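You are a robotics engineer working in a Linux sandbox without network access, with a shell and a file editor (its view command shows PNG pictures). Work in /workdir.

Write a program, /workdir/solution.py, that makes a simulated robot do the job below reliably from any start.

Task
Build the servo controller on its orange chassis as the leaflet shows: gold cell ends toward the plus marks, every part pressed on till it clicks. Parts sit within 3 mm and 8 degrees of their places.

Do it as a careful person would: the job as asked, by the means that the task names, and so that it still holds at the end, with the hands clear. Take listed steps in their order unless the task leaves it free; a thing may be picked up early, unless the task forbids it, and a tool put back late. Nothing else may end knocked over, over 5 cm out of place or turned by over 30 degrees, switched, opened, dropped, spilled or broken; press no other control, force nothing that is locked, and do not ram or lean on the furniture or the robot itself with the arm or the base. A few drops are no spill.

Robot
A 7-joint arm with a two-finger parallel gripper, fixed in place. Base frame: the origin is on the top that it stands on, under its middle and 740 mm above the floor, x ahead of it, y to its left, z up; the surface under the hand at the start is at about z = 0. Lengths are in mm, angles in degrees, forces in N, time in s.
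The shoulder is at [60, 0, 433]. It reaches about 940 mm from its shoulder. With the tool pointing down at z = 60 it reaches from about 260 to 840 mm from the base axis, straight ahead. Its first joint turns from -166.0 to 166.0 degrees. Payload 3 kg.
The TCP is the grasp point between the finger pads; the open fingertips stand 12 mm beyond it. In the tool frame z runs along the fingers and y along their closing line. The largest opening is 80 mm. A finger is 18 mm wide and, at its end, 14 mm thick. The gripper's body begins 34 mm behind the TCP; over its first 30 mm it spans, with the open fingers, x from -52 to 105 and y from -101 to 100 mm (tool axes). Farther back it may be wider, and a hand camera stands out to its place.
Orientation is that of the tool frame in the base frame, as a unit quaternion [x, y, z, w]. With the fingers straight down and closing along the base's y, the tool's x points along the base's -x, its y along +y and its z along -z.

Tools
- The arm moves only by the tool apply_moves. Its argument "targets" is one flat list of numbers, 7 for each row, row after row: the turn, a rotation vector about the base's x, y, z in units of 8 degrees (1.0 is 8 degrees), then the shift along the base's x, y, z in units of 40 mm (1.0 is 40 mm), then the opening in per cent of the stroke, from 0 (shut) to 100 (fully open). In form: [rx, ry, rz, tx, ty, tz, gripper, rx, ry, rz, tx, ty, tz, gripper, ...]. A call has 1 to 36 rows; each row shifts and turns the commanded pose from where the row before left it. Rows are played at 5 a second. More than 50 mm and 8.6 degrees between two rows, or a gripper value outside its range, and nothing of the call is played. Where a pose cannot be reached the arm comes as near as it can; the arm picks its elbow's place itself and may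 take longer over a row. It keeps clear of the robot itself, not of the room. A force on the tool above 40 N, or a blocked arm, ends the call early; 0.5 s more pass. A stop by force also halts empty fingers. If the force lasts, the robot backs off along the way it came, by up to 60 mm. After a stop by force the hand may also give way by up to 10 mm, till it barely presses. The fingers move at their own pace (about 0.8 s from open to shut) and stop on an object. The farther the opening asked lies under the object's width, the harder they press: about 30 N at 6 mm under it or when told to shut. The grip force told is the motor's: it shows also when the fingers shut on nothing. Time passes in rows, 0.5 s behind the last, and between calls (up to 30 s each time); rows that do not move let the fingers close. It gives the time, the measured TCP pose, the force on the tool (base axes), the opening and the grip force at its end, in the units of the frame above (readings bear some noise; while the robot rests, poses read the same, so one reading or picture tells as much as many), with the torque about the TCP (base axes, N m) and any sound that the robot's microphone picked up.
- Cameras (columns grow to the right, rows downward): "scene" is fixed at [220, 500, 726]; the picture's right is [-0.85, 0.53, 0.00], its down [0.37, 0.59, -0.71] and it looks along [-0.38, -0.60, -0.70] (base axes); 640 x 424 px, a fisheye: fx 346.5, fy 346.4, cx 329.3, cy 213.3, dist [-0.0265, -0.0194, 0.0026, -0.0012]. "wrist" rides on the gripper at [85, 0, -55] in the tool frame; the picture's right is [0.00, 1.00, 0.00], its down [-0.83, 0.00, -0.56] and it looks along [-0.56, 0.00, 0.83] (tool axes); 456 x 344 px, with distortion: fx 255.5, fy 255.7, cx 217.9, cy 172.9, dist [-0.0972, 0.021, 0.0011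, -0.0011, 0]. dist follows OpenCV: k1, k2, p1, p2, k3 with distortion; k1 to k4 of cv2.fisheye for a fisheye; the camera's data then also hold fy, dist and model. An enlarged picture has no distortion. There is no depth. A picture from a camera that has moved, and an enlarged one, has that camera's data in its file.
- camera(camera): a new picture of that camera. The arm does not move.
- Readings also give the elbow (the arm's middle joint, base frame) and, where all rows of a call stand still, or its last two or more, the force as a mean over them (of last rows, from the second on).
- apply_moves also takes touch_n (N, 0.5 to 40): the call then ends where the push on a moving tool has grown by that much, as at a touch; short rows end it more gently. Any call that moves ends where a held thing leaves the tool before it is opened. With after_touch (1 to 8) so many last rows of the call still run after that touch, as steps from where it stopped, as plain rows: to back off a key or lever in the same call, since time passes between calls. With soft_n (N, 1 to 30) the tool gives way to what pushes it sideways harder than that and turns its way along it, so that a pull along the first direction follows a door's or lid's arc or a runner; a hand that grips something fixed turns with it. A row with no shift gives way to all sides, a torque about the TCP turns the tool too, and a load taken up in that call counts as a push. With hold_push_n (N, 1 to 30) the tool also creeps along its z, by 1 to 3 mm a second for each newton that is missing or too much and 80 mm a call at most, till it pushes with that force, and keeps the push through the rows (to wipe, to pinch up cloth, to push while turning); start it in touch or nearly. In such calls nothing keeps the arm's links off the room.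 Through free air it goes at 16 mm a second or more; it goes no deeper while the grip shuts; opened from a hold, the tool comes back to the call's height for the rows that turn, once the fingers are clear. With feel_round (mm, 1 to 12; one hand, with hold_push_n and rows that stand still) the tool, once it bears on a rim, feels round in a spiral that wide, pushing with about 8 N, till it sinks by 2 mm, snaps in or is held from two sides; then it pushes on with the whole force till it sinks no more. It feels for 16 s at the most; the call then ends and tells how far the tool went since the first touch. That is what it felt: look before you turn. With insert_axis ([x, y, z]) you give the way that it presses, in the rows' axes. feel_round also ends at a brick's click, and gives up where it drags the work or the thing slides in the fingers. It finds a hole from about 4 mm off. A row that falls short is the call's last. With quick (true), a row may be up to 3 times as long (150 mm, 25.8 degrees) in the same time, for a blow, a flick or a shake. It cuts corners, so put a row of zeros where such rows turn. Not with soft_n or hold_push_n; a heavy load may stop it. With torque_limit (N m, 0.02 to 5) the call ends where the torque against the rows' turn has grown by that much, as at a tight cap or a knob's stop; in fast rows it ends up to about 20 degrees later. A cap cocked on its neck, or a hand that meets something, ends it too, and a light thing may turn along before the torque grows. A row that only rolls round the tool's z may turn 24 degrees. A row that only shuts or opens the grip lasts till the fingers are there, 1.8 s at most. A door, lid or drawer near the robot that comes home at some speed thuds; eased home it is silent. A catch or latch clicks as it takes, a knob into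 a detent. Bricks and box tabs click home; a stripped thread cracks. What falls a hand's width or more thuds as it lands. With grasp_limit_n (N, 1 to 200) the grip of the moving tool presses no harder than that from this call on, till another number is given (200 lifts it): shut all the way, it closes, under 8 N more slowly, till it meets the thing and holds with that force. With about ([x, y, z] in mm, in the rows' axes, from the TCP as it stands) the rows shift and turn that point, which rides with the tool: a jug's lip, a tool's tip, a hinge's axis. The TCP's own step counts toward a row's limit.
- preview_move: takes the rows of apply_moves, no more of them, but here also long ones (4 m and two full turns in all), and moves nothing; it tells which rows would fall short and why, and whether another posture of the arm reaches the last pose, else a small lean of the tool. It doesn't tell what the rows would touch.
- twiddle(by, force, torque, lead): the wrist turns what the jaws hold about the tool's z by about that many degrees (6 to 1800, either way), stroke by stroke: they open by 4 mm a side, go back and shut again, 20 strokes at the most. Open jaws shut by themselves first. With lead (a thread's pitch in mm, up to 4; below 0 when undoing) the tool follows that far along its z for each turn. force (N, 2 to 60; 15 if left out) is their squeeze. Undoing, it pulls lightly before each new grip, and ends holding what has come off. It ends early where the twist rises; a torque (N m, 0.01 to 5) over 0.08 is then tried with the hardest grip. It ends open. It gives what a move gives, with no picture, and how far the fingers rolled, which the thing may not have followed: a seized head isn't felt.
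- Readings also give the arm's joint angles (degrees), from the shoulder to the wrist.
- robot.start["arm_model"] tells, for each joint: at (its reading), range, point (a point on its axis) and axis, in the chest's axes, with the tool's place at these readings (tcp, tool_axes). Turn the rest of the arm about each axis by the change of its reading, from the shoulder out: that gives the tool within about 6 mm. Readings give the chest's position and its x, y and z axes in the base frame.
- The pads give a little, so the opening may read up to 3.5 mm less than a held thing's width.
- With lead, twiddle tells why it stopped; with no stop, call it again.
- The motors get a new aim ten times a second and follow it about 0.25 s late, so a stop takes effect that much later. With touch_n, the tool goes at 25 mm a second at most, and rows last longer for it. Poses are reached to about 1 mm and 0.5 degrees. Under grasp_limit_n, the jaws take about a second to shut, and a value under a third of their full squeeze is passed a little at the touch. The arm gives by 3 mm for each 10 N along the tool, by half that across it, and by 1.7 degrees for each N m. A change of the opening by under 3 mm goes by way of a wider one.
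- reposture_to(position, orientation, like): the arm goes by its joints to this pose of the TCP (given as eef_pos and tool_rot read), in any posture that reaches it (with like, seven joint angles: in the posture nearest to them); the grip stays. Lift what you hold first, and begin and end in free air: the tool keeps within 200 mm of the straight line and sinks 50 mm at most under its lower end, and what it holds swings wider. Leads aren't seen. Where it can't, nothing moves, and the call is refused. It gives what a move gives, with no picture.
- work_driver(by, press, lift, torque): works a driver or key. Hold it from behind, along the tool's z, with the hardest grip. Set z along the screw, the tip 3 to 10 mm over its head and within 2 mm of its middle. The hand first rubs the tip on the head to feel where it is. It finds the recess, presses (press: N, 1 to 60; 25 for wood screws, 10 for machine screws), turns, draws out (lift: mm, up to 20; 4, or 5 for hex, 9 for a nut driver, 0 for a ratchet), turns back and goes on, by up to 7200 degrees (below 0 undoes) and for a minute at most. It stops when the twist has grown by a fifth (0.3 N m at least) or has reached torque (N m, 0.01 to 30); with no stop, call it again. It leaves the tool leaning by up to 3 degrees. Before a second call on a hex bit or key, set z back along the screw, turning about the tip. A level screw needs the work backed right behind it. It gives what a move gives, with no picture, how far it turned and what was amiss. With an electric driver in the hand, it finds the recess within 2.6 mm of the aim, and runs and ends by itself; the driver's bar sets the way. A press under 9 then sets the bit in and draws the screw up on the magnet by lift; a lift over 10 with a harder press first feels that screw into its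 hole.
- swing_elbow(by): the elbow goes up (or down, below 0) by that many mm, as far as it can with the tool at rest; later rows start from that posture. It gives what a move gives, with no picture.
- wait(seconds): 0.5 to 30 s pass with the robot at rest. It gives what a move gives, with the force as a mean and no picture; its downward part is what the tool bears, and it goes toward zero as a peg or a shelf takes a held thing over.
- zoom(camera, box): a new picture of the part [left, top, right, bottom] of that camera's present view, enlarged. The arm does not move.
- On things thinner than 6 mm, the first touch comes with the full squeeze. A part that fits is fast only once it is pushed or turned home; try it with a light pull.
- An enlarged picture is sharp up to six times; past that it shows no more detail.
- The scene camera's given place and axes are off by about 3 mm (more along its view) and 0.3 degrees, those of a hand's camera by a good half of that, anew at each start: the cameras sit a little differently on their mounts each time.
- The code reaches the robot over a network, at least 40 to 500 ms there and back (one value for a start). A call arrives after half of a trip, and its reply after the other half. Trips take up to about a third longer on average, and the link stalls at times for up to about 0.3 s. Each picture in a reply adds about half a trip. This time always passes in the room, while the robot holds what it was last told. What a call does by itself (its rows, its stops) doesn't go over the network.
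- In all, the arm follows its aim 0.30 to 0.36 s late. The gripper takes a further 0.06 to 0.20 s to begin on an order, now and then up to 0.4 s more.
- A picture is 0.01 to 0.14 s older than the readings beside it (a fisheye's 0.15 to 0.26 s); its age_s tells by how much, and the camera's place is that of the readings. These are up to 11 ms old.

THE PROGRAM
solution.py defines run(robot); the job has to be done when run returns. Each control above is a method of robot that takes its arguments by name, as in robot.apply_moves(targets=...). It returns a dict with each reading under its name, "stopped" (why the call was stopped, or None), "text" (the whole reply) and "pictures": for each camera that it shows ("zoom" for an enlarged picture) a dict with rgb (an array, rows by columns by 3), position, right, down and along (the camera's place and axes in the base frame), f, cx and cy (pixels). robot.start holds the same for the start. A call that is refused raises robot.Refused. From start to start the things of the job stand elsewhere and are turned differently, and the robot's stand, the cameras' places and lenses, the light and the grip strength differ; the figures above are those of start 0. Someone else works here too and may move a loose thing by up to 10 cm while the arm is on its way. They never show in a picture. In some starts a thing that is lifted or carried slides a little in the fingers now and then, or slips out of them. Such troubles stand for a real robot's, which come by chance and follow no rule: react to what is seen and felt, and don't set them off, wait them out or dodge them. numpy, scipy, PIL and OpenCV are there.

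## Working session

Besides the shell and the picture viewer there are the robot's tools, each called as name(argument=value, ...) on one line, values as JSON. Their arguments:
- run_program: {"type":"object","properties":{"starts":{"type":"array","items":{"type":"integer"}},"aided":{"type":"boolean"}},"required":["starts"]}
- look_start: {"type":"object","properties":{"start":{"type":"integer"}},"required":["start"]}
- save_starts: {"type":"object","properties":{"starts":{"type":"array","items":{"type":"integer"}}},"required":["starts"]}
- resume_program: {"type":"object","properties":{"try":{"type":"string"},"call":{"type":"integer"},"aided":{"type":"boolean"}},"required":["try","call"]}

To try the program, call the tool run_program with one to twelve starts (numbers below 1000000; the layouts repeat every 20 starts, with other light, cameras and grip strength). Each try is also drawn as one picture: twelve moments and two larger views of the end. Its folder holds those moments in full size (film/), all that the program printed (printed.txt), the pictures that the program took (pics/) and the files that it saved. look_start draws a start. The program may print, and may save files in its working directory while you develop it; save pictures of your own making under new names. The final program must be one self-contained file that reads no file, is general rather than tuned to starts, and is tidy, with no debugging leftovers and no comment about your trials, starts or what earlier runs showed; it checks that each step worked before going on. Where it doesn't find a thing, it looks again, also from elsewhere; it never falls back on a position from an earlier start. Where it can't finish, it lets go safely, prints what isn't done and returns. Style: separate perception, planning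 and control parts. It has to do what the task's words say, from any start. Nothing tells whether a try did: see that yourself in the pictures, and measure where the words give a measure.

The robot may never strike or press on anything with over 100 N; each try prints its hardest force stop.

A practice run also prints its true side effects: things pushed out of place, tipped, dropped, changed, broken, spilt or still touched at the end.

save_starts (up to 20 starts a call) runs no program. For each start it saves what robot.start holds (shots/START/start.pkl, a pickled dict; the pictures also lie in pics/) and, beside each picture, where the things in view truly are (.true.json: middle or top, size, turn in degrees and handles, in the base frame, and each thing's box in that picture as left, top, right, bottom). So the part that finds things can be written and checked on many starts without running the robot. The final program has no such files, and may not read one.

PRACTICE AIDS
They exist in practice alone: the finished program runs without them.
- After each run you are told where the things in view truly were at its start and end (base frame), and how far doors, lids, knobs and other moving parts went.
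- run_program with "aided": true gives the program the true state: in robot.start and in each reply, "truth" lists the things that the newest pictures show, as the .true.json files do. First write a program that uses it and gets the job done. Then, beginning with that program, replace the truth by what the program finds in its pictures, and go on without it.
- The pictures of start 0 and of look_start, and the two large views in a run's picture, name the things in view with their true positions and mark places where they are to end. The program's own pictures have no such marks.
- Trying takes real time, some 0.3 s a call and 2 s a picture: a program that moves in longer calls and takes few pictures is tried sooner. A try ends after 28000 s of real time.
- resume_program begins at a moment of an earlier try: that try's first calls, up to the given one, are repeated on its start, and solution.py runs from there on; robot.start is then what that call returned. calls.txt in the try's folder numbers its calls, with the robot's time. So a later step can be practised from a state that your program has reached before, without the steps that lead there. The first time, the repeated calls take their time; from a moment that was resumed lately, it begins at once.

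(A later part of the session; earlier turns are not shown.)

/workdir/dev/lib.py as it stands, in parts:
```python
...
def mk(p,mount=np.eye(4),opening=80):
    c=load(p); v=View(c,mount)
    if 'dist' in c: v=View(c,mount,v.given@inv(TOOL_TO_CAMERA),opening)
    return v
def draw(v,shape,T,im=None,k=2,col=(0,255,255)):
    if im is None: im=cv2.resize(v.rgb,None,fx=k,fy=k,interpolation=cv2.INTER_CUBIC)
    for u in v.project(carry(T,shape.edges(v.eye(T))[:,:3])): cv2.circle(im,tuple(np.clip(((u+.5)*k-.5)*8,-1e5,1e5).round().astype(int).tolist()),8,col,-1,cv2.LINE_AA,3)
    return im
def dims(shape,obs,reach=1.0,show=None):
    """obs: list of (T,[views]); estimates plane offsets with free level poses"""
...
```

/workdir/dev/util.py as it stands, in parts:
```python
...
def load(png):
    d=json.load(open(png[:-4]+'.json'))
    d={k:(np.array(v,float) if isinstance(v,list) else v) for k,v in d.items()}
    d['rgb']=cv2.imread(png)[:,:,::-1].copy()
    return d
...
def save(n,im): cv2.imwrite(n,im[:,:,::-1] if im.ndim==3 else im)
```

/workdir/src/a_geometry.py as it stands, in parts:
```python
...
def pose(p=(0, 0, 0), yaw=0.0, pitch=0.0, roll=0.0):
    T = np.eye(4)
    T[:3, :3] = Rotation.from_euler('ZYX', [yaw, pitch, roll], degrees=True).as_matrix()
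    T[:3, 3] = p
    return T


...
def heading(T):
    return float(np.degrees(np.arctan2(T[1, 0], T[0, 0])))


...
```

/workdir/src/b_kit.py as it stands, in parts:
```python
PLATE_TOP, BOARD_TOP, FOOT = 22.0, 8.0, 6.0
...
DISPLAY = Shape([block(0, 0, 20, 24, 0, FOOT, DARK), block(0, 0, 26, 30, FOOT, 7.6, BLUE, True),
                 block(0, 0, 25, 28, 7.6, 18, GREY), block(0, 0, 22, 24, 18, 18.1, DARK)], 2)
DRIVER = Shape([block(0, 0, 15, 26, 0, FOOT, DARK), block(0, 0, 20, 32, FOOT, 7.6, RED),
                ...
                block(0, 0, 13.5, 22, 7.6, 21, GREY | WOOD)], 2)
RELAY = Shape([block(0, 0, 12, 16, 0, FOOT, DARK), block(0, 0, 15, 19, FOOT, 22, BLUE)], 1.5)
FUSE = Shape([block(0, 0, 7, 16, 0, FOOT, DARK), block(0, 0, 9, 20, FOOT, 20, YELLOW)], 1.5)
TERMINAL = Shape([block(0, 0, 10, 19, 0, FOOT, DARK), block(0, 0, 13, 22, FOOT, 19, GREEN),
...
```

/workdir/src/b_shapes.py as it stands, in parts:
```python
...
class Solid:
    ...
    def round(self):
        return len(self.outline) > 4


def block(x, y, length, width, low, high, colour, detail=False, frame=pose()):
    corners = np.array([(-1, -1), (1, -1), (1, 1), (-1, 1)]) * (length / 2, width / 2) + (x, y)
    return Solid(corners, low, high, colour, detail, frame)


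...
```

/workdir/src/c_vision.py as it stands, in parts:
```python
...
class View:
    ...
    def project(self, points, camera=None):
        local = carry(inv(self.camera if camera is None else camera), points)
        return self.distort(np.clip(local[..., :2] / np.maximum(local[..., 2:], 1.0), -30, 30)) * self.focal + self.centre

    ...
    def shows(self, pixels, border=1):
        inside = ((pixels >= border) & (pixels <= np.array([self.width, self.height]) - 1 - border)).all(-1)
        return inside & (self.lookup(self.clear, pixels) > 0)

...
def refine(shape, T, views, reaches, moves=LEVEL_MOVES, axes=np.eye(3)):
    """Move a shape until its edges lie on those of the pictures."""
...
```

```bash
cd /workdir; cat dev/lib.py dev/collect.py dev/util.py dev/t1.py
```

```text
import glob, json, sys, time
for f in ('a_geometry','b_shapes','b_kit','c_vision','c_search','d_arm'):
    try: exec(compile(open(f'/workdir/src/{f}.py').read(),f,'exec'))
    except FileNotFoundError: pass
from util import load, save
np.set_printoptions(precision=2,suppress=True,linewidth=170)
def mk(p,mount=np.eye(4),opening=80):
    c=load(p); v=View(c,mount)
    if 'dist' in c: v=View(c,mount,v.given@inv(TOOL_TO_CAMERA),opening)
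    return v
def draw(v,shape,T,im=None,k=2,col=(0,255,255)):
    if im is None: im=cv2.resize(v.rgb,None,fx=k,fy=k,interpolation=cv2.INTER_CUBIC)
    for u in v.project(carry(T,shape.edges(v.eye(T))[:,:3])): cv2.circle(im,tuple(np.clip(((u+.5)*k-.5)*8,-1e5,1e5).round().astype(int).tolist()),8,col,-1,cv2.LINE_AA,3)
    return im
def dims(shape,obs,reach=1.0,show=None):
    """obs: list of (T,[views]); estimates plane offsets with free level poses"""
    cols={};A=[];b=[];w=[]
    def col(k): return cols.setdefault(k,len(cols))
    for oi,(T,views) in enumerate(obs):
        for v in views:
            m=match_edges(v,shape,T,reach); r=m.misses(T); P=carry(T,m.rows[:,:3]); u0=v.project(P)
            G=np.stack([dot(v.project(P+e*.01)-u0,m.normals)/.01 for e in T[:3,:3].T],-1)
            for i,row in enumerate(m.rows):
                s=shape.solids[int(row[14])];e={}
                if row[12]: N=np.array([row[6:9]]);D=N.T
                else: N=np.array([row[6:9],row[9:12]]);D=np.linalg.pinv(N)
                for n,d in zip(N,D.T):
                    nl=s.frame[:3,:3].T@n; ax=abs(nl).argmax()
                    if s.round and abs(nl[2])<.5:
                        e[col((int(row[14]),'r'))]=G[i]@d
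                        if not np.allclose(s.outline.mean(0),0): e[col((int(row[14]),'cx'))]=G[i]@d*nl[0];e[col((int(row[14]),'cy'))]=G[i]@d*nl[1]
                    else: e[col((int(row[14]),'xyz'[ax]+'-+'[int(nl[ax]>0)]))]=G[i]@d
                A.append(e);b.append(-r[i]);w.append(m.weights[i])
    M=np.zeros((len(A),len(cols)))
    for i,e in enumerate(A):
        for k,x in e.items(): M[i,k]=x
    b=np.array(b);w=np.array(w);x=np.zeros(len(cols))
    for sp in (6,4,2,1.5,1,1):
        ww=w/(1+((M@x-b)/sp)**2)**2; H=(M.T*ww)@M; x=np.linalg.solve(H+np.eye(len(x))*2,(M.T*ww)@b)
    for i,s in enumerate(shape.solids):
        if show and i not in show: continue
        base={'x-':s.outline[:,0].min(),'x+':s.outline[:,0].max(),'y-':s.outline[:,1].min(),'y+':s.outline[:,1].max(),'z-':s.low,'z+':s.high,'r':np.ptp(s.outline[:,0])/2,'cx':s.outline[:,0].mean(),'cy':s.outline[:,1].mean()}
        print('  ',i,' '.join(f"{k}{base[k]:.1f}>{base[k]+x[cols[i,k]]*(-1 if k[-1]=='-' else 1):.2f}" for k in base if (i,k) in cols and H[cols[i,k],cols[i,k]]>15))

import json
def run(robot):
    np.set_printoptions(suppress=True,precision=1,linewidth=150)
    S={'q':np.array(robot.start['joint angles']),'n':0}
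    things={}
    def note(r):
        for t in r.get('truth') or []:
            if 'yaw' in t and 'size' in t: things[(t['name'],round(t['centre'][0]/8),round(t['centre'][1]/8))]=t
    note(robot.start)
    hand=HAND_BODY+fingers(80)
    def room():
        B=Boxes()
        for t in things.values():
            T=pose(t['centre'],t['yaw'])
            if 'leaflet' in t['name']:
                T[2,3]=0
                B=B+(Boxes.spanning((-210,210,0,90,0,297)).at(pose((0,-97,0),roll=-27))+Boxes.spanning((-2000,2000,100,200,0,1500))).at(T)
            else: B=B+Boxes([T],[np.array(t['size'])/2])
        return B+Boxes.spanning((-500,1000,-900,900,0,42))
    def travel(options):
        best=None;R=room()
        for k,T in options:
            if hand.gap(T,R+PEDESTAL)[0]<16: continue
            q,e=stroke_postures([T],hand,R)
            if not len(q): continue
            c=joint_distance(q,S['q'])+100*(1-e)+k
            if best is None or c.min()<best[0]: best=(c.min(),q[c.argmin()])
        if best is None: print('no posture'); return False
        way=plan_way(S['q'],best[1],hand,R)
        if way is None: print('no way'); return False
        for q in way:
            T=link_frames(q)[0,7]
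            try: r=robot.reposture_to(position=T[:3,3].tolist(),orientation=Rotation.from_matrix(T[:3,:3]).as_quat().tolist(),like=q.tolist())
            except robot.Refused as e: print('REFUSED',S['q'],q,e); return False
            if r['stopped'] or abs(q-r['joint angles']).max()>8: print('DEV',r['stopped'],q,r['joint angles'])
            S['q']=np.array(r['joint angles'])
        return True
    def view(target,dist,yaw,pitch):
        T=downward((0,0,0),yaw,pitch);C=T@TOOL_TO_CAMERA
        return shifted(T,*(np.array(target)-C[:3,2]*dist-C[:3,3]))
    log=[]
    def shot(tag,P=None,half=30,c=None):
        if P is None: r=robot.camera(camera='wrist'); p=r['pictures']['wrist']
        else:
            d=np.array(P)-c['position'];z=d@c['along'];x,y=d@c['right']/z,d@c['down']/z;r2=x*x+y*y;s=1+c['dist'][0]*r2+c['dist'][1]*r2*r2
            u,v=c['cx']+c['f']*x*s,c['cy']+c['f']*y*s;h=max(half*c['f']/z,29)
            if not(h*1.33<u<456-h*1.33 and h<v<344-h): return None
            r=robot.zoom(camera='wrist',box=[u-h*1.33,v-h,u+h*1.33,v+h]);p=r['pictures']['zoom']
        note(r); n=f'd{len(log):03d}_{tag}'; log.append(n)
        cv2.imwrite(n+'.png',p['rgb'][:,:,::-1]); json.dump({k:(v.tolist() if hasattr(v,'tolist') else v) for k,v in p.items() if k!='rgb'},open(n+'.json','w'))
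        return p
    b0=np.degrees(np.arctan2(robot.start['eef_pos'][1],robot.start['eef_pos'][0]-60))
    done=set()
    fan=[0,-40,-80,40,80] if b0<0 else [0,40,80,-40,-80]
    for b in fan:
        a=np.radians(b)
        if not travel([(0,view((60+340*np.cos(a),340*np.sin(a),0),500,b,30))]): continue
        c=shot('survey')
        for k,t in list(things.items()):
            bt=np.degrees(np.arctan2(t['centre'][1],t['centre'][0]-60))
            if k not in done and abs(np.clip(bt,-80,80)-b)<=20 and max(t['size'])<100:
                if shot('far',t['centre'],30,c) is not None: done.add(k)
    rng=np.random.default_rng(int(abs(b0)*100))
    mine=('main board','display module','driver module','relay','fuse','terminal block','buzzer','lithium cell','controller hood','knob')
    if abs(robot.start['eef_pos'][0]-482.2)<1:
        for y,p in ((0,34),(90,25),(180,0),(270,25),(45,10)):
            if travel([(abs(k),view((270,-50,22),250,y+k,p)) for k in (0,15,-15,30,-30)]):
                c=shot('cal')
                for dy in (-60,60): shot('calz',(270,-50+dy,22),62,c)
        for t in sorted([t for t in things.values() if t['name'] in mine+('cell rest',)],key=lambda t:t['centre'][1]):
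            big=max(t['size'])>100
            for y0,p0 in ((0,34),(0,-22),(90,-22)):
                if travel([(abs(k)*10,view(t['centre'],300 if big else 240,t['yaw']+y0+h+k,p0)) for h in (0,180) for k in (0,20,-20)]):
                    c=shot('wide')
                    if big:
                        for dx in (-50,50): shot('dim_'+t['name'].replace(' ','_'),carry(pose(t['centre'],t['yaw']),(dx,0,0)),60 if 'hood' in t['name'] else 42,c)
                    else: shot('dim_'+t['name'].replace(' ','_'),t['centre'],max(t['size'])*.55+4,c)
        json.dump(list(things.values()),open('things.json','w')); return
    for t in sorted([t for t in things.values() if t['name'] in mine],key=lambda t:t['centre'][1]):
        big=max(t['size'])>100
        if travel([(abs(p-10)*3+rng.uniform(0,60),view(t['centre'],d,y,p)) for y in range(0,360,30) for p,d in ((0,260 if big else 160),(25,260 if big else 200),(55,260))]):
            c=shot('wide'); shot('near',t['centre'],max(t['size'])*(.5 if big else .6)+8,c)
    json.dump(list(things.values()),open('things.json','w'))
import json, numpy as np, cv2, glob
def load(png):
    d=json.load(open(png[:-4]+'.json'))
    d={k:(np.array(v,float) if isinstance(v,list) else v) for k,v in d.items()}
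    d['rgb']=cv2.imread(png)[:,:,::-1].copy()
    return d
def proj(c,P):
    P=np.asarray(P,float)-c['position']
    x=P@c['right'];y=P@c['down'];z=P@c['along']
    if c.get('model')=='fisheye':
        r=np.hypot(x,y)+1e-9;th=np.arctan2(r,z);k=c['dist'];td=th*(1+k[0]*th**2+k[1]*th**4+k[2]*th**6+k[3]*th**8)
        td=np.where(th>1.3,9,td)
        return np.stack([c['f']*x/r*td+c['cx'],c['fy']*y/r*td+c['cy']],-1)
    z=np.where(z<1,1e-3,z)
    x=x/z;y=y/z
    if 'dist' in c and c.get('model')=='radial':
        k1,k2,p1,p2,k3=c['dist'];r2=x*x+y*y;s=1+k1*r2+k2*r2*r2+k3*r2**3
        x,y=x*s+2*p1*x*y+p2*(r2+2*x*x),y*s+p1*(r2+2*y*y)+2*p2*x*y
    return np.stack([c['f']*x+c['cx'],c.get('fy',c['f'])*y+c['cy']],-1)
def ray(c,uv):
    uv=np.asarray(uv,float)
    x=(uv[...,0]-c['cx'])/c['f'];y=(uv[...,1]-c['cy'])/c.get('fy',c['f'])
    if 'dist' in c and c.get('model')=='radial':
        k1,k2,p1,p2,k3=c['dist'];x0,y0=x,y
        for _ in range(20):
            r2=x*x+y*y;s=1+k1*r2+k2*r2*r2+k3*r2**3
            x,y=(x0-2*p1*x*y-p2*(r2+2*x*x))/s,(y0-p1*(r2+2*y*y)-2*p2*x*y)/s
    return x[...,None]*c['right']+y[...,None]*c['down']+c['along']
def onz(c,uv,z):
    d=ray(c,uv); return c['position']+d*((z-c['position'][2])/d[...,2])[...,None]
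def plane(cams,o,u,v,W,H,res):
    """mosaic of plane o+a*u+b*v"""
    a,b=np.meshgrid(np.arange(int(W/res))*res,np.arange(int(H/res))*res)
    P=np.array(o)+a[...,None]*np.array(u)+b[...,None]*np.array(v)
    out=np.zeros(a.shape+(3,),np.uint8);best=np.zeros(a.shape)
    for c in cams:
        uv=proj(c,P).astype(np.float32);h,w=c['rgb'].shape[:2]
        m=np.minimum(np.minimum(uv[...,0],w-1-uv[...,0]),np.minimum(uv[...,1],h-1-uv[...,1]))
        im=cv2.remap(c['rgb'],uv[...,0],uv[...,1],cv2.INTER_CUBIC)
        k=m>best;out[k]=im[k];best[k]=m[k]
    return out
def save(n,im): cv2.imwrite(n,im[:,:,::-1] if im.ndim==3 else im)
from lib import *
r='../runs/011_start0/'
V=[mk(p) for p in sorted(glob.glob(r+'d*calz.png'))]
t=time.time()
T,mount=calibrate(CHASSIS,pose((270,-50,0),-90),V,np.eye(4))
print(time.time()-t,T[:3,3],heading(T),mount[:3,3],Rotation.from_matrix(mount[:3,:3]).as_rotvec(degrees=True))
for v in V:
    T2=refine(CHASSIS,T,[v],[1,.6]); print((T2-T)[:2,3],round(heading(T2)-heading(T),2),end='; ')
print(); dims(CHASSIS,[(T,V)],1.2)
np.save('mount0.npy',mount)
save('m.png',np.vstack([np.hstack([draw(v,CHASSIS,T)[:680] for v in V[i:i+2]]) for i in (2,4)]))
```

View /workdir/start0/pics/000_scene.png

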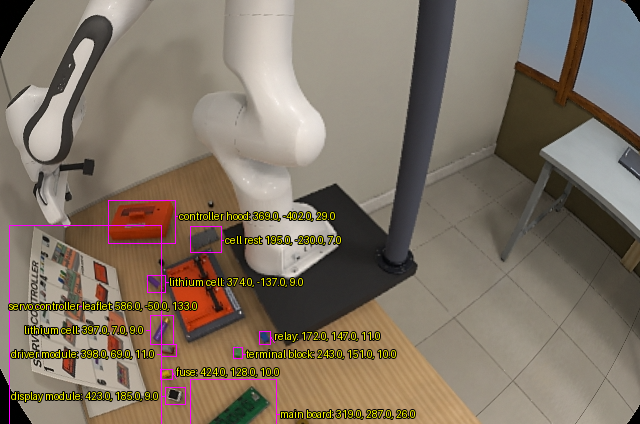

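View /workdir/dev/leaf.png

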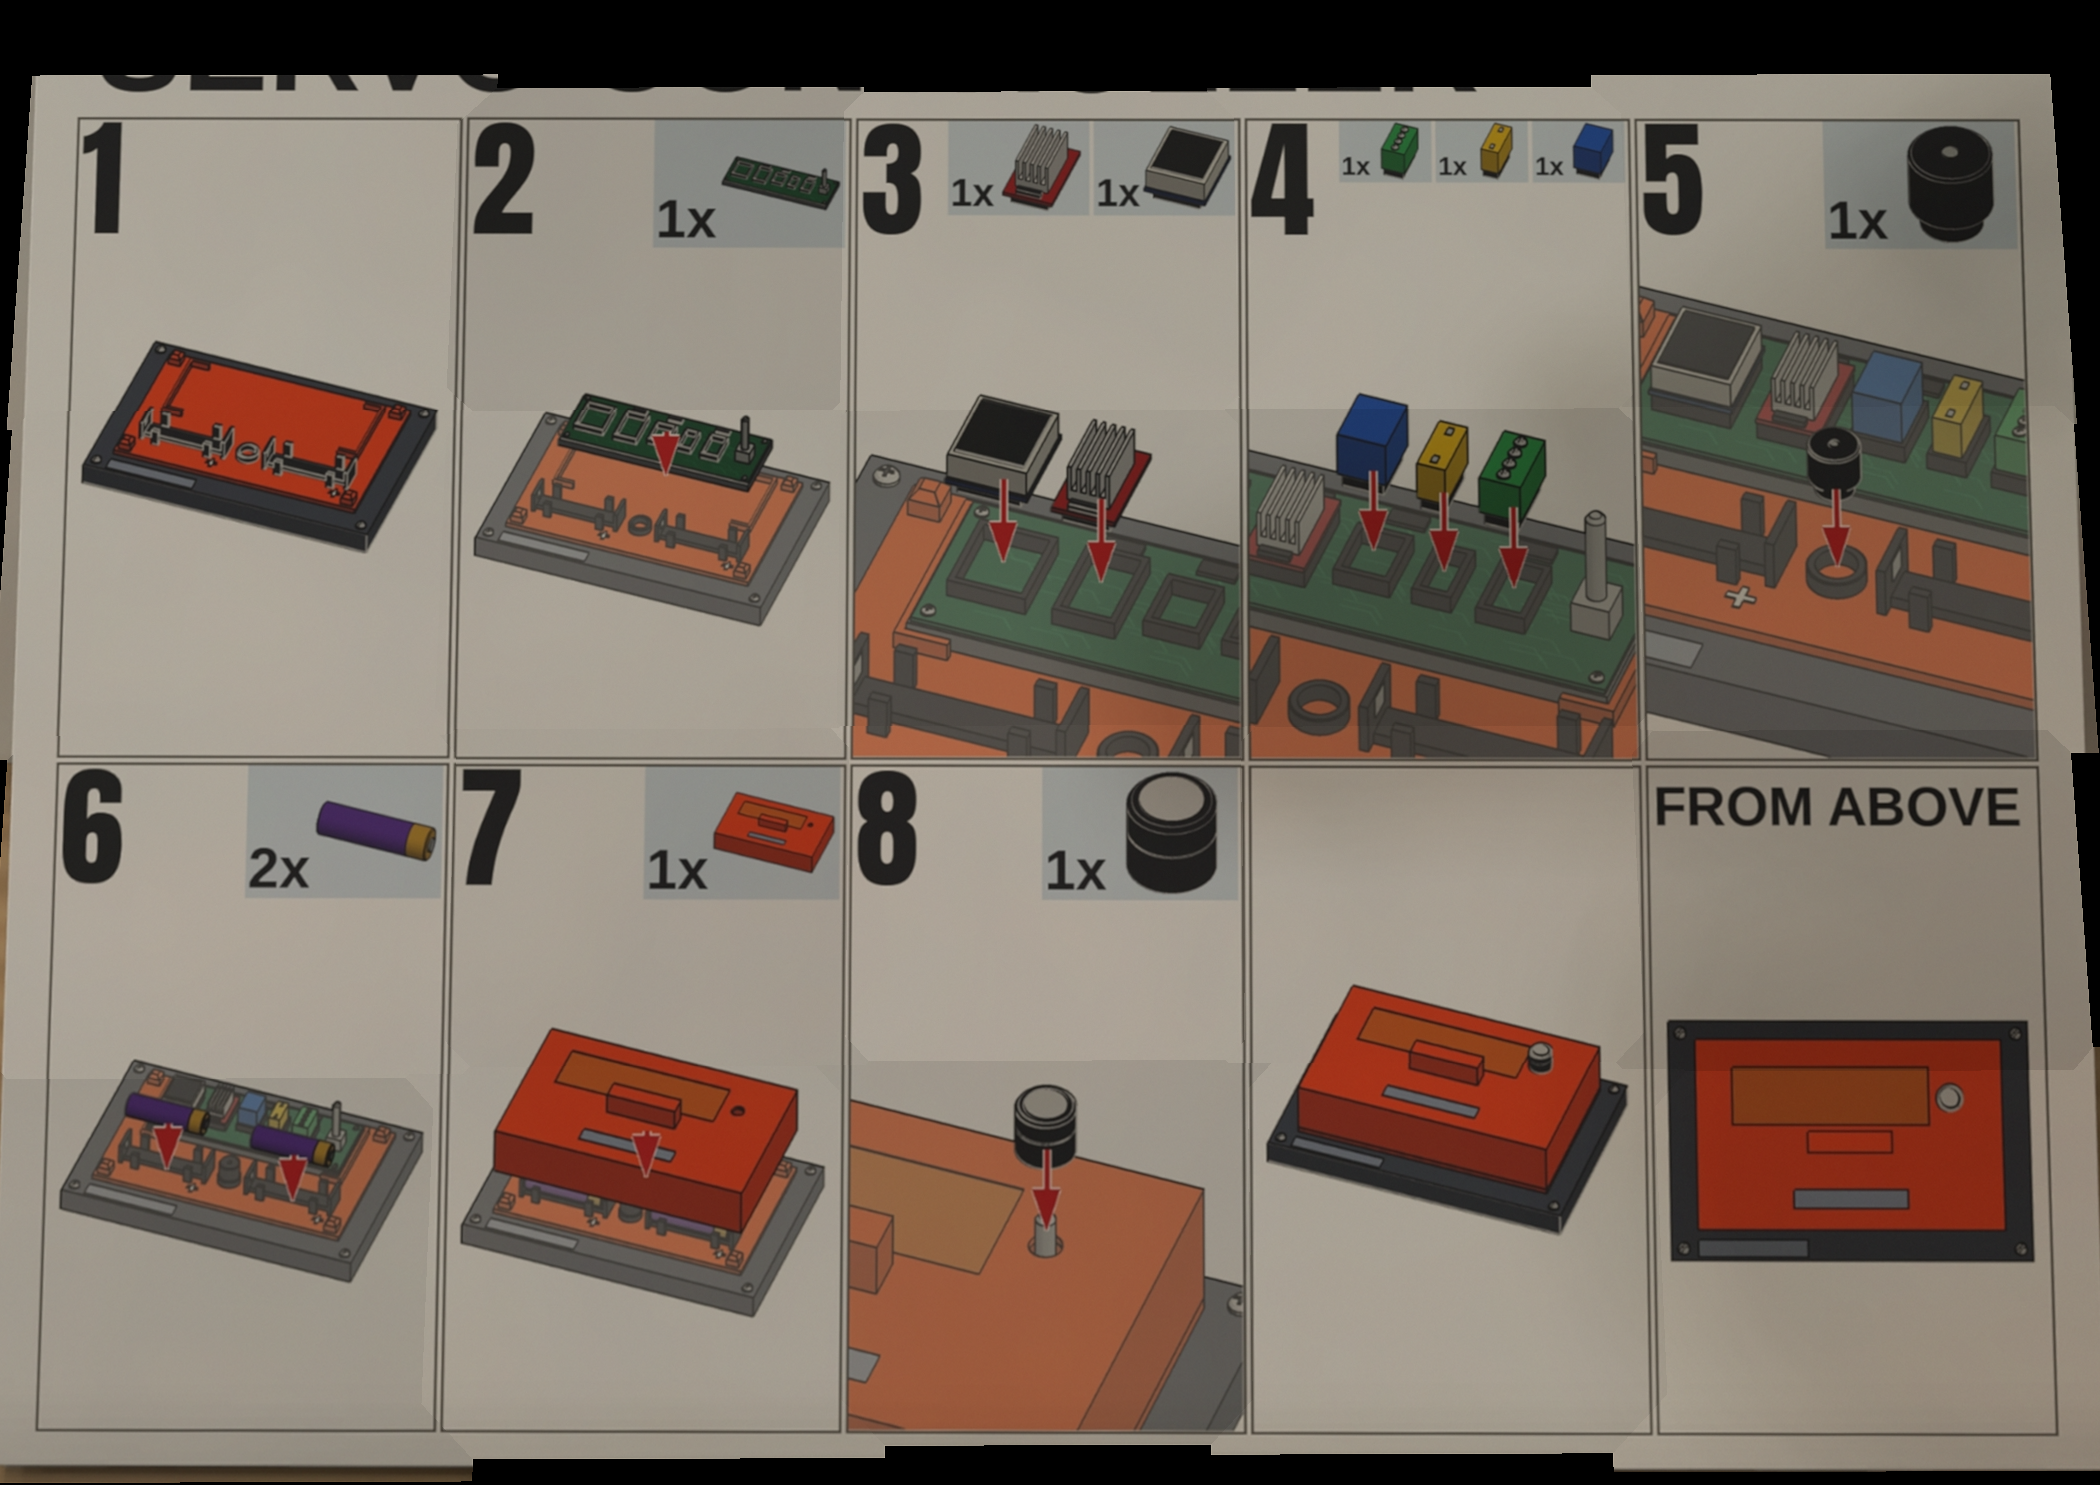

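```bash
cd /workdir; python -c "
import json
for t in json.load(open('runs/011_start0/things.json')): print(t)
"; ls runs/011_start0 | grep png | tr '\n' ' '
```

```text
{'name': 'main board', 'centre': [319.0, 287.0, 26.0], 'size': [160.0, 56.0, 52.0], 'yaw': -163.0, 'tilt': 0, 'foot_top_z': [0.0, 52.0]}
{'name': 'display module', 'centre': [423.0, 185.0, 9.0], 'size': [26.0, 30.0, 18.0], 'yaw': 52.0, 'tilt': 0, 'foot_top_z': [0.0, 18.0]}
{'name': 'driver module', 'centre': [398.0, 69.0, 11.0], 'size': [20.0, 32.0, 21.0], 'yaw': -120.0, 'tilt': 0, 'foot_top_z': [0.0, 21.0]}
{'name': 'relay', 'centre': [172.0, 147.0, 11.0], 'size': [15.0, 19.0, 22.0], 'yaw': -2.0, 'tilt': 0, 'foot_top_z': [0.0, 22.0]}
{'name': 'fuse', 'centre': [424.0, 128.0, 10.0], 'size': [9.0, 20.0, 20.0], 'yaw': 91.0, 'tilt': 0, 'foot_top_z': [0.0, 20.0]}
{'name': 'terminal block', 'centre': [243.0, 151.0, 10.0], 'size': [13.0, 22.0, 20.0], 'yaw': 152.0, 'tilt': 0, 'foot_top_z': [0.0, 20.0]}
{'name': 'lithium cell', 'centre': [397.0, 7.0, 9.0], 'size': [65.0, 18.0, 18.0], 'yaw': -137.0, 'tilt': 0, 'foot_top_z': [0.0, 18.0]}
{'name': 'lithium cell', 'centre': [374.0, -137.0, 9.0], 'size': [65.0, 18.0, 18.0], 'yaw': 117.0, 'tilt': 0, 'foot_top_z': [0.0, 18.0]}
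{'name': 'controller hood', 'centre': [369.0, -402.0, 29.0], 'size': [204.0, 124.0, 58.0], 'yaw': 153.0, 'tilt': 0, 'foot_top_z': [0.0, 58.0]}
{'name': 'servo controller leaflet', 'centre': [586.0, -50.0, 133.0], 'size': [420.0, 193.0, 265.0], 'yaw': -90.0, 'tilt': 0, 'foot_top_z': [0.0, 265.0]}
{'name': 'cell rest', 'centre': [195.0, -230.0, 7.0], 'size': [56.0, 84.0, 14.0], 'yaw': -90.0, 'tilt': 0, 'foot_top_z': [0.0, 14.0]}
{'name': 'buzzer', 'centre': [340.0, -200.0, 9.0], 'size': [16.0, 16.0, 19.0], 'yaw': -177.0, 'tilt': 0, 'foot_top_z': [0.0, 19.0]}
{'name': 'knob', 'centre': [131.0, -354.0, 9.0], 'size': [18.0, 18.0, 17.0], 'yaw': 161.0, 'tilt': 0, 'foot_top_z': [0.0, 17.0]}
{'name': 'joint servo', 'centre': [282.0, 380.0, 16.0], 'size': [16.0, 34.0, 32.0], 'yaw': 96.0, 'tilt': 0, 'foot_top_z': [0.0, 32.0]}
{'name': 'index pin', 'centre': [195.0, 435.0, 33.0], 'size': [16.0, 16.0, 58.0], 'yaw': -90.0, 'tilt': 0, 'foot_top_z': [4.0, 62.0]}
{'name': 'thumb nut', 'centre': [200.0, 365.0, 7.0], 'size': [25.0, 25.0, 14.0], 'yaw': -90.0, 'tilt': 0, 'foot_top_z': [0.0, 14.0]}
{'name': 'pin stand', 'centre': [195.0, 435.0, 11.0], 'size': [44.0, 44.0, 22.0], 'yaw': -90.0, 'tilt': 0, 'foot_top_z': [0.0, 22.0]}
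{'name': 'joint servo', 'centre': [278.0, 445.0, 16.0], 'size': [16.0, 34.0, 32.0], 'yaw': -84.0, 'tilt': 0, 'foot_top_z': [0.0, 32.0]}
{'name': 'counterweight', 'centre': [365.0, 425.0, 7.0], 'size': [34.0, 34.0, 14.0], 'yaw': -90.0, 'tilt': 0, 'foot_top_z': [0.0, 14.0]}
d000_survey.png d001_far.png d002_far.png d003_far.png d004_survey.png d005_far.png d006_far.png d007_far.png d008_survey.png d009_far.png d010_survey.png d011_far.png d012_far.png d013_far.png d014_far.png d015_survey.png d016_far.png d017_far.png d018_far.png d019_far.png d020_cal.png d021_calz.png d022_calz.png d023_cal.png d024_calz.png d025_calz.png d026_cal.png d027_calz.png d028_calz.png d029_cal.png d030_calz.png d031_calz.png d032_cal.png d033_calz.png d034_calz.png d035_wide.png d036_dim_controller_hood.png d037_dim_controller_hood.png d038_wide.png d039_dim_controller_hood.png d040_dim_controller_hood.png d041_wide.png d042_dim_controller_hood.png d043_dim_controller_hood.png d044_wide.png d045_dim_knob.png d046_wide.png d047_dim_knob.png d048_wide.png d049_dim_knob.png d050_wide.png d051_dim_cell_rest.png d052_wide.png d053_dim_cell_rest.png d054_wide.png d055_dim_cell_rest.png d056_wide.png d057_dim_buzzer.png d058_wide.png d059_dim_buzzer.png d060_wide.png d061_dim_buzzer.png d062_wide.png d063_dim_lithium_cell.png d064_wide.png d065_dim_lithium_cell.png d066_wide.png d067_dim_lithium_cell.png d068_wide.png d069_dim_lithium_cell.png d070_wide.png d071_dim_lithium_cell.png d072_wide.png d073_dim_lithium_cell.png d074_wide.png d075_dim_driver_module.png d076_wide.png d077_dim_driver_module.png d078_wide.png d079_dim_driver_module.png d080_wide.png d081_dim_fuse.png d082_wide.png d083_dim_fuse.png d084_wide.png d085_dim_fuse.png d086_wide.png d087_dim_relay.png d088_wide.png d089_dim_relay.png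 d090_wide.png d091_dim_relay.png d092_wide.png d093_dim_terminal_block.png d094_wide.png d095_dim_terminal_block.png d096_wide.png d097_dim_terminal_block.png d098_wide.png d099_dim_display_module.png d100_wide.png d101_dim_display_module.png d102_wide.png d103_dim_display_module.png d104_wide.png d105_dim_main_board.png d106_dim_main_board.png d107_wide.png d108_dim_main_board.png d109_dim_main_board.png d110_wide.png d111_dim_main_board.png d112_dim_main_board.png film.png 
```

```bash
cd /workdir/dev; cat > t2.py <<'E'
from lib import *
r='../runs/011_start0/'
mount=np.load('mount0.npy')
things=json.load(open(r+'things.json'))
SH={'main board':BOARD,'display module':DISPLAY,'driver module':DRIVER,'relay':RELAY,'fuse':FUSE,'terminal block':TERMINAL,'buzzer':BUZZER,'knob':KNOB,'lithium cell':CELL,'controller hood':HOOD,'cell rest':REST}
ims=[]
only=sys.argv[1:]
for t in things:
    if t['name'] not in SH or (only and not any(o in t['name'] for o in only)): continue
    S=SH[t['name']]
    T=pose([*t['centre'][:2],0.69],t['yaw'])
    V=[mk(p,mount) for p in sorted(glob.glob(r+'d*dim_'+t['name'].replace(' ','_')+'.png'))]
    V=[v for v in V if max(t['size'])>100 or v.shows(v.project(np.array(t['centre'],float)),100)]
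    T=refine(S,T,V,[2,1.5,1,.7])
    print(t['name'],t['centre'],t['yaw'],T[:3,3],round(heading(T),1))
    dims(S,[(T,V)],1.2)
    ims+= [cv2.resize(draw(v,S,T),(608,458),interpolation=cv2.INTER_AREA) for v in V]
while len(ims)%3: ims.append(ims[0]*0)
save('m.png',np.vstack([np.hstack(ims[i:i+3]) for i in range(0,len(ims),3)]))
E
python t2.py display driver relay fuse
```

```text
display module [423.0, 185.0, 9.0] 52.0 [423.31 185.37   0.69] 51.8
   0 x--10.0>-10.00 x+10.0>9.89 y--12.0>-11.96 y+12.0>11.89 z-0.0>0.12
   1 x--13.0>-12.85 x+13.0>12.78 y--15.0>-14.53 y+15.0>14.57 z-6.0>5.14 z+7.6>7.50
   2 x--12.5>-12.55 x+12.5>12.46 y--14.0>-13.84 y+14.0>13.78 z-7.6>7.09 z+18.0>17.23
   3 x--11.0>-10.88 x+11.0>10.82 y--12.0>-11.99 y+12.0>11.83 z+18.1>16.99
driver module [398.0, 69.0, 11.0] -120.0 [398.93  68.73   0.69] -120.8
   0 x--7.5>-7.52 x+7.5>7.31 y--13.0>-13.11 y+13.0>12.77 z-0.0>0.22
   1 x--10.0>-9.96 x+10.0>9.88 y--16.0>-15.93 y+16.0>15.72 z-6.0>5.31 z+7.6>6.97
   2 x--5.0>-5.03 x+5.0>4.90 y-12.2>12.28 y+14.8>14.90 z-7.6>7.23 z+10.0>10.14
   3 x--5.0>-4.86 x+5.0>4.90 y--14.8>-14.81 y+-12.2>-12.21 z-7.6>7.00 z+10.0>10.40
   4 x--6.8>-6.68 x+6.8>6.58 y--11.0>-11.11 y+11.0>10.88 z-7.6>7.23 z+21.0>20.64
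relay [172.0, 147.0, 11.0] -2.0 [173.05 147.31   0.69] -2.4
   0 x--6.0>-6.73 x+6.0>5.79 y--8.0>-8.58 y+8.0>8.38 z-0.0>-0.41
   1 x--7.5>-7.73 x+7.5>7.47 y--9.5>-9.59 y+9.5>9.58 z-6.0>5.30 z+22.0>20.56
fuse [424.0, 128.0, 10.0] 91.0 [424.54 128.5    0.69] 89.8
   0 x--3.5>-3.70 x+3.5>3.76 y--8.0>-8.46 y+8.0>8.41 z-0.0>-0.28
   1 x--4.5>-4.35 x+4.5>4.48 y--10.0>-9.76 y+10.0>9.73 z-6.0>5.26 z+20.0>20.09
```

View /workdir/dev/m.png

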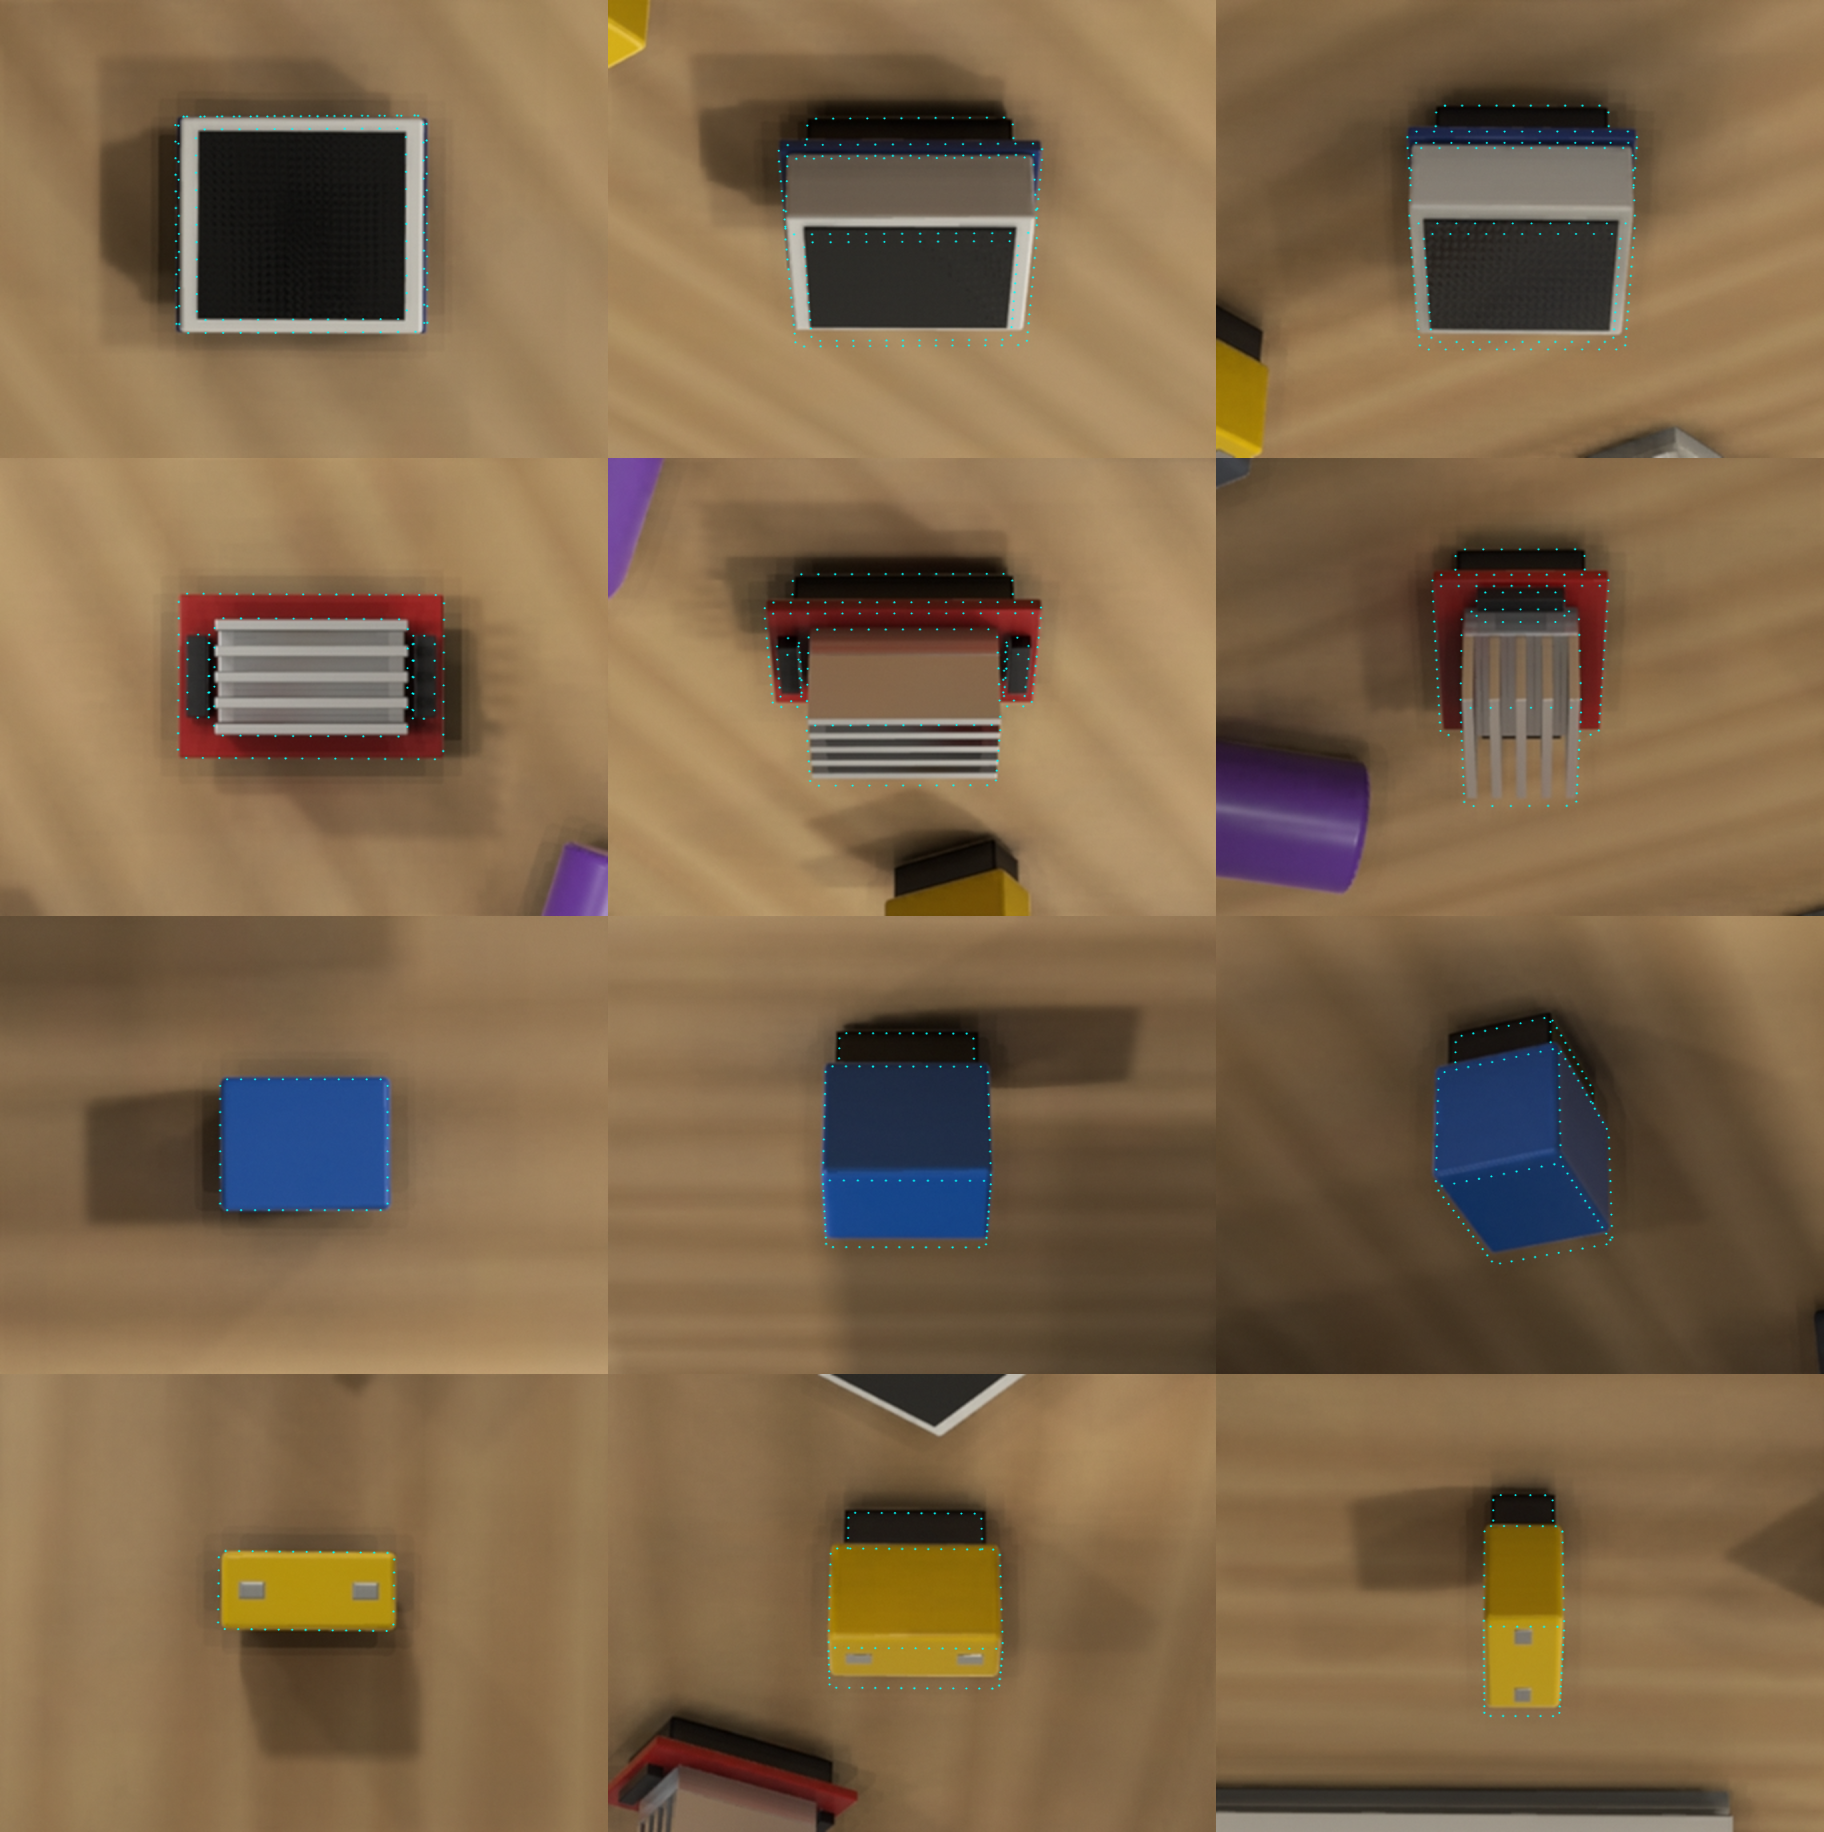

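```bash
cd /workdir/dev; sed -i 's/,0.69\],t/,0.0],t/' t2.py
python - <<'E'
s=open('../src/b_kit.py').read()
s=s.replace("block(0, 0, 25, 28, 7.6, 18, GREY), block(0, 0, 22, 24, 18, 18.1, DARK)","block(0, 0, 25, 27.6, 7.6, 16.5, GREY), block(0, 0, 21.7, 23.8, 16.5, 16.6, DARK)")
s=s.replace("block(0, 0, 12, 16, 0, FOOT, DARK), block(0, 0, 15, 19, FOOT, 22, BLUE)","block(0, 0, 13, 17, 0, FOOT, DARK), block(0, 0, 15, 19, FOOT, 21, BLUE)")
s=s.replace("block(0, 0, 7, 16, 0, FOOT, DARK), block(0, 0, 9, 20, FOOT, 20, YELLOW)","block(0, 0, 7.5, 17, 0, FOOT, DARK), block(0, 0, 9, 20, FOOT, 19, YELLOW)")
open('../src/b_kit.py','w').write(s)
E
python t2.py display driver relay fuse; python t2.py terminal buzzer knob rest
```

```text
display module [423.0, 185.0, 9.0] 52.0 [423.48 185.37  -0.  ] 51.6
   0 x--10.0>-10.13 x+10.0>9.75 y--12.0>-11.87 y+12.0>11.97 z-0.0>0.76
   1 x--13.0>-12.90 x+13.0>13.06 y--15.0>-14.59 y+15.0>14.78 z-6.0>5.81 z+7.6>8.00
   2 x--12.5>-12.58 x+12.5>12.26 y--13.8>-13.85 y+13.8>14.05 z-7.6>7.81 z+16.5>16.16
   3 x--10.8>-11.25 x+10.8>10.91 y--11.9>-11.94 y+11.9>12.03 z+16.6>16.91
driver module [398.0, 69.0, 11.0] -120.0 [398.9  68.8   0. ] -120.7
   0 x--7.5>-7.48 x+7.5>7.34 y--13.0>-13.06 y+13.0>12.83 z-0.0>0.89
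   1 x--10.0>-9.92 x+10.0>9.92 y--16.0>-15.89 y+16.0>15.80 z-6.0>6.01 z+7.6>7.67
   2 x--5.0>-4.89 x+5.0>4.99 y-12.2>12.40 y+14.8>15.02 z-7.6>7.87 z+10.0>9.67
   3 x--5.0>-4.92 x+5.0>4.88 y--14.8>-14.93 y+-12.2>-12.27 z-7.6>7.83 z+10.0>9.39
   4 x--6.8>-6.67 x+6.8>6.62 y--11.0>-11.05 y+11.0>10.89 z-7.6>7.90 z+21.0>20.74
relay [172.0, 147.0, 11.0] -2.0 [172.87 147.27   0.  ] -2.7
   0 x--6.5>-6.56 x+6.5>6.13 y--8.5>-8.51 y+8.5>8.50 z-0.0>0.36
   1 x--7.5>-7.58 x+7.5>7.60 y--9.5>-9.53 y+9.5>9.63 z-6.0>5.93 z+21.0>21.19
fuse [424.0, 128.0, 10.0] 91.0 [424.63 128.53   0.  ] 89.9
   0 x--3.8>-3.73 x+3.8>3.72 y--8.5>-8.39 y+8.5>8.55 z-0.0>0.39
   1 x--4.5>-4.45 x+4.5>4.52 y--10.0>-9.87 y+10.0>9.86 z-6.0>6.00 z+19.0>19.05
terminal block [243.0, 151.0, 10.0] 152.0 [244.14 151.07   0.  ] 152.0
   0 x--5.0>-5.26 x+5.0>5.21 y--9.5>-9.79 y+9.5>9.69 z-0.0>0.52
   1 x--6.5>-6.38 x+6.5>6.36 y--11.0>-10.97 y+11.0>10.82 z-6.0>5.84 z+19.0>19.16
   2 z+19.2>19.46 r2.0>1.71 cx-0.0>-0.17 cy-7.5>-7.38
   3 z+19.2>19.36 r2.0>1.66 cx-0.0>-0.18 cy-2.5>-2.38
   4 z+19.2>19.40 r2.0>1.66 cx-0.0>-0.18 cy2.5>2.64
   5 z+19.2>19.50 r2.0>1.73 cx-0.0>-0.20 cy7.5>7.75
cell rest [195.0, -230.0, 7.0] -90.0 [ 195.91 -229.59    0.  ] -90.4
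   0 x--28.0>-27.93 x+28.0>27.89 y--42.0>-41.79 y+42.0>41.87 z-0.0>0.00 z+4.0>3.56
   1 x--25.0>-24.92 x+-19.0>-19.31 y--36.2>-36.34 y+-33.8>-33.76 z+14.0>13.24
   2 x--25.0>-24.93 x+-19.0>-19.30 y--14.2>-14.14 y+-11.8>-11.72 z+14.0>13.42
   3 x--25.0>-24.96 x+-19.0>-19.36 y-11.8>11.60 y+14.2>14.16 z+14.0>13.28
   4 x--25.0>-24.89 x+-19.0>-19.39 y-33.8>33.63 y+36.2>36.45 z+14.0>13.27
   5 x-19.0>19.08 x+25.0>24.70 y--36.2>-36.34 y+-33.8>-33.72 z+14.0>13.29
   6 x-19.0>19.15 x+25.0>24.79 y--14.2>-14.21 y+-11.8>-11.74 z+14.0>13.40
   7 x-19.0>19.08 x+25.0>24.98 y-11.8>11.69 y+14.2>13.99
   8 x-19.0>19.11 x+25.0>25.02 y-33.8>33.68 y+36.2>36.35 z-4.0>3.69 z+14.0>13.32
buzzer [340.0, -200.0, 9.0] -177.0 [ 340.68 -199.65    0.  ] -174.9
   0 z-0.0>0.30 r5.8>5.71
   1 z-6.0>5.88 z+19.0>18.57 r8.0>7.88
   2 z+19.1>18.25 r1.5>1.52
knob [131.0, -354.0, 9.0] 161.0 [ 131.46 -353.97    0.  ] 163.5
   0 z-0.0>-0.09 z+16.3>15.87 r9.0>8.91
   1 z+17.0>16.79 r6.7>6.58
```

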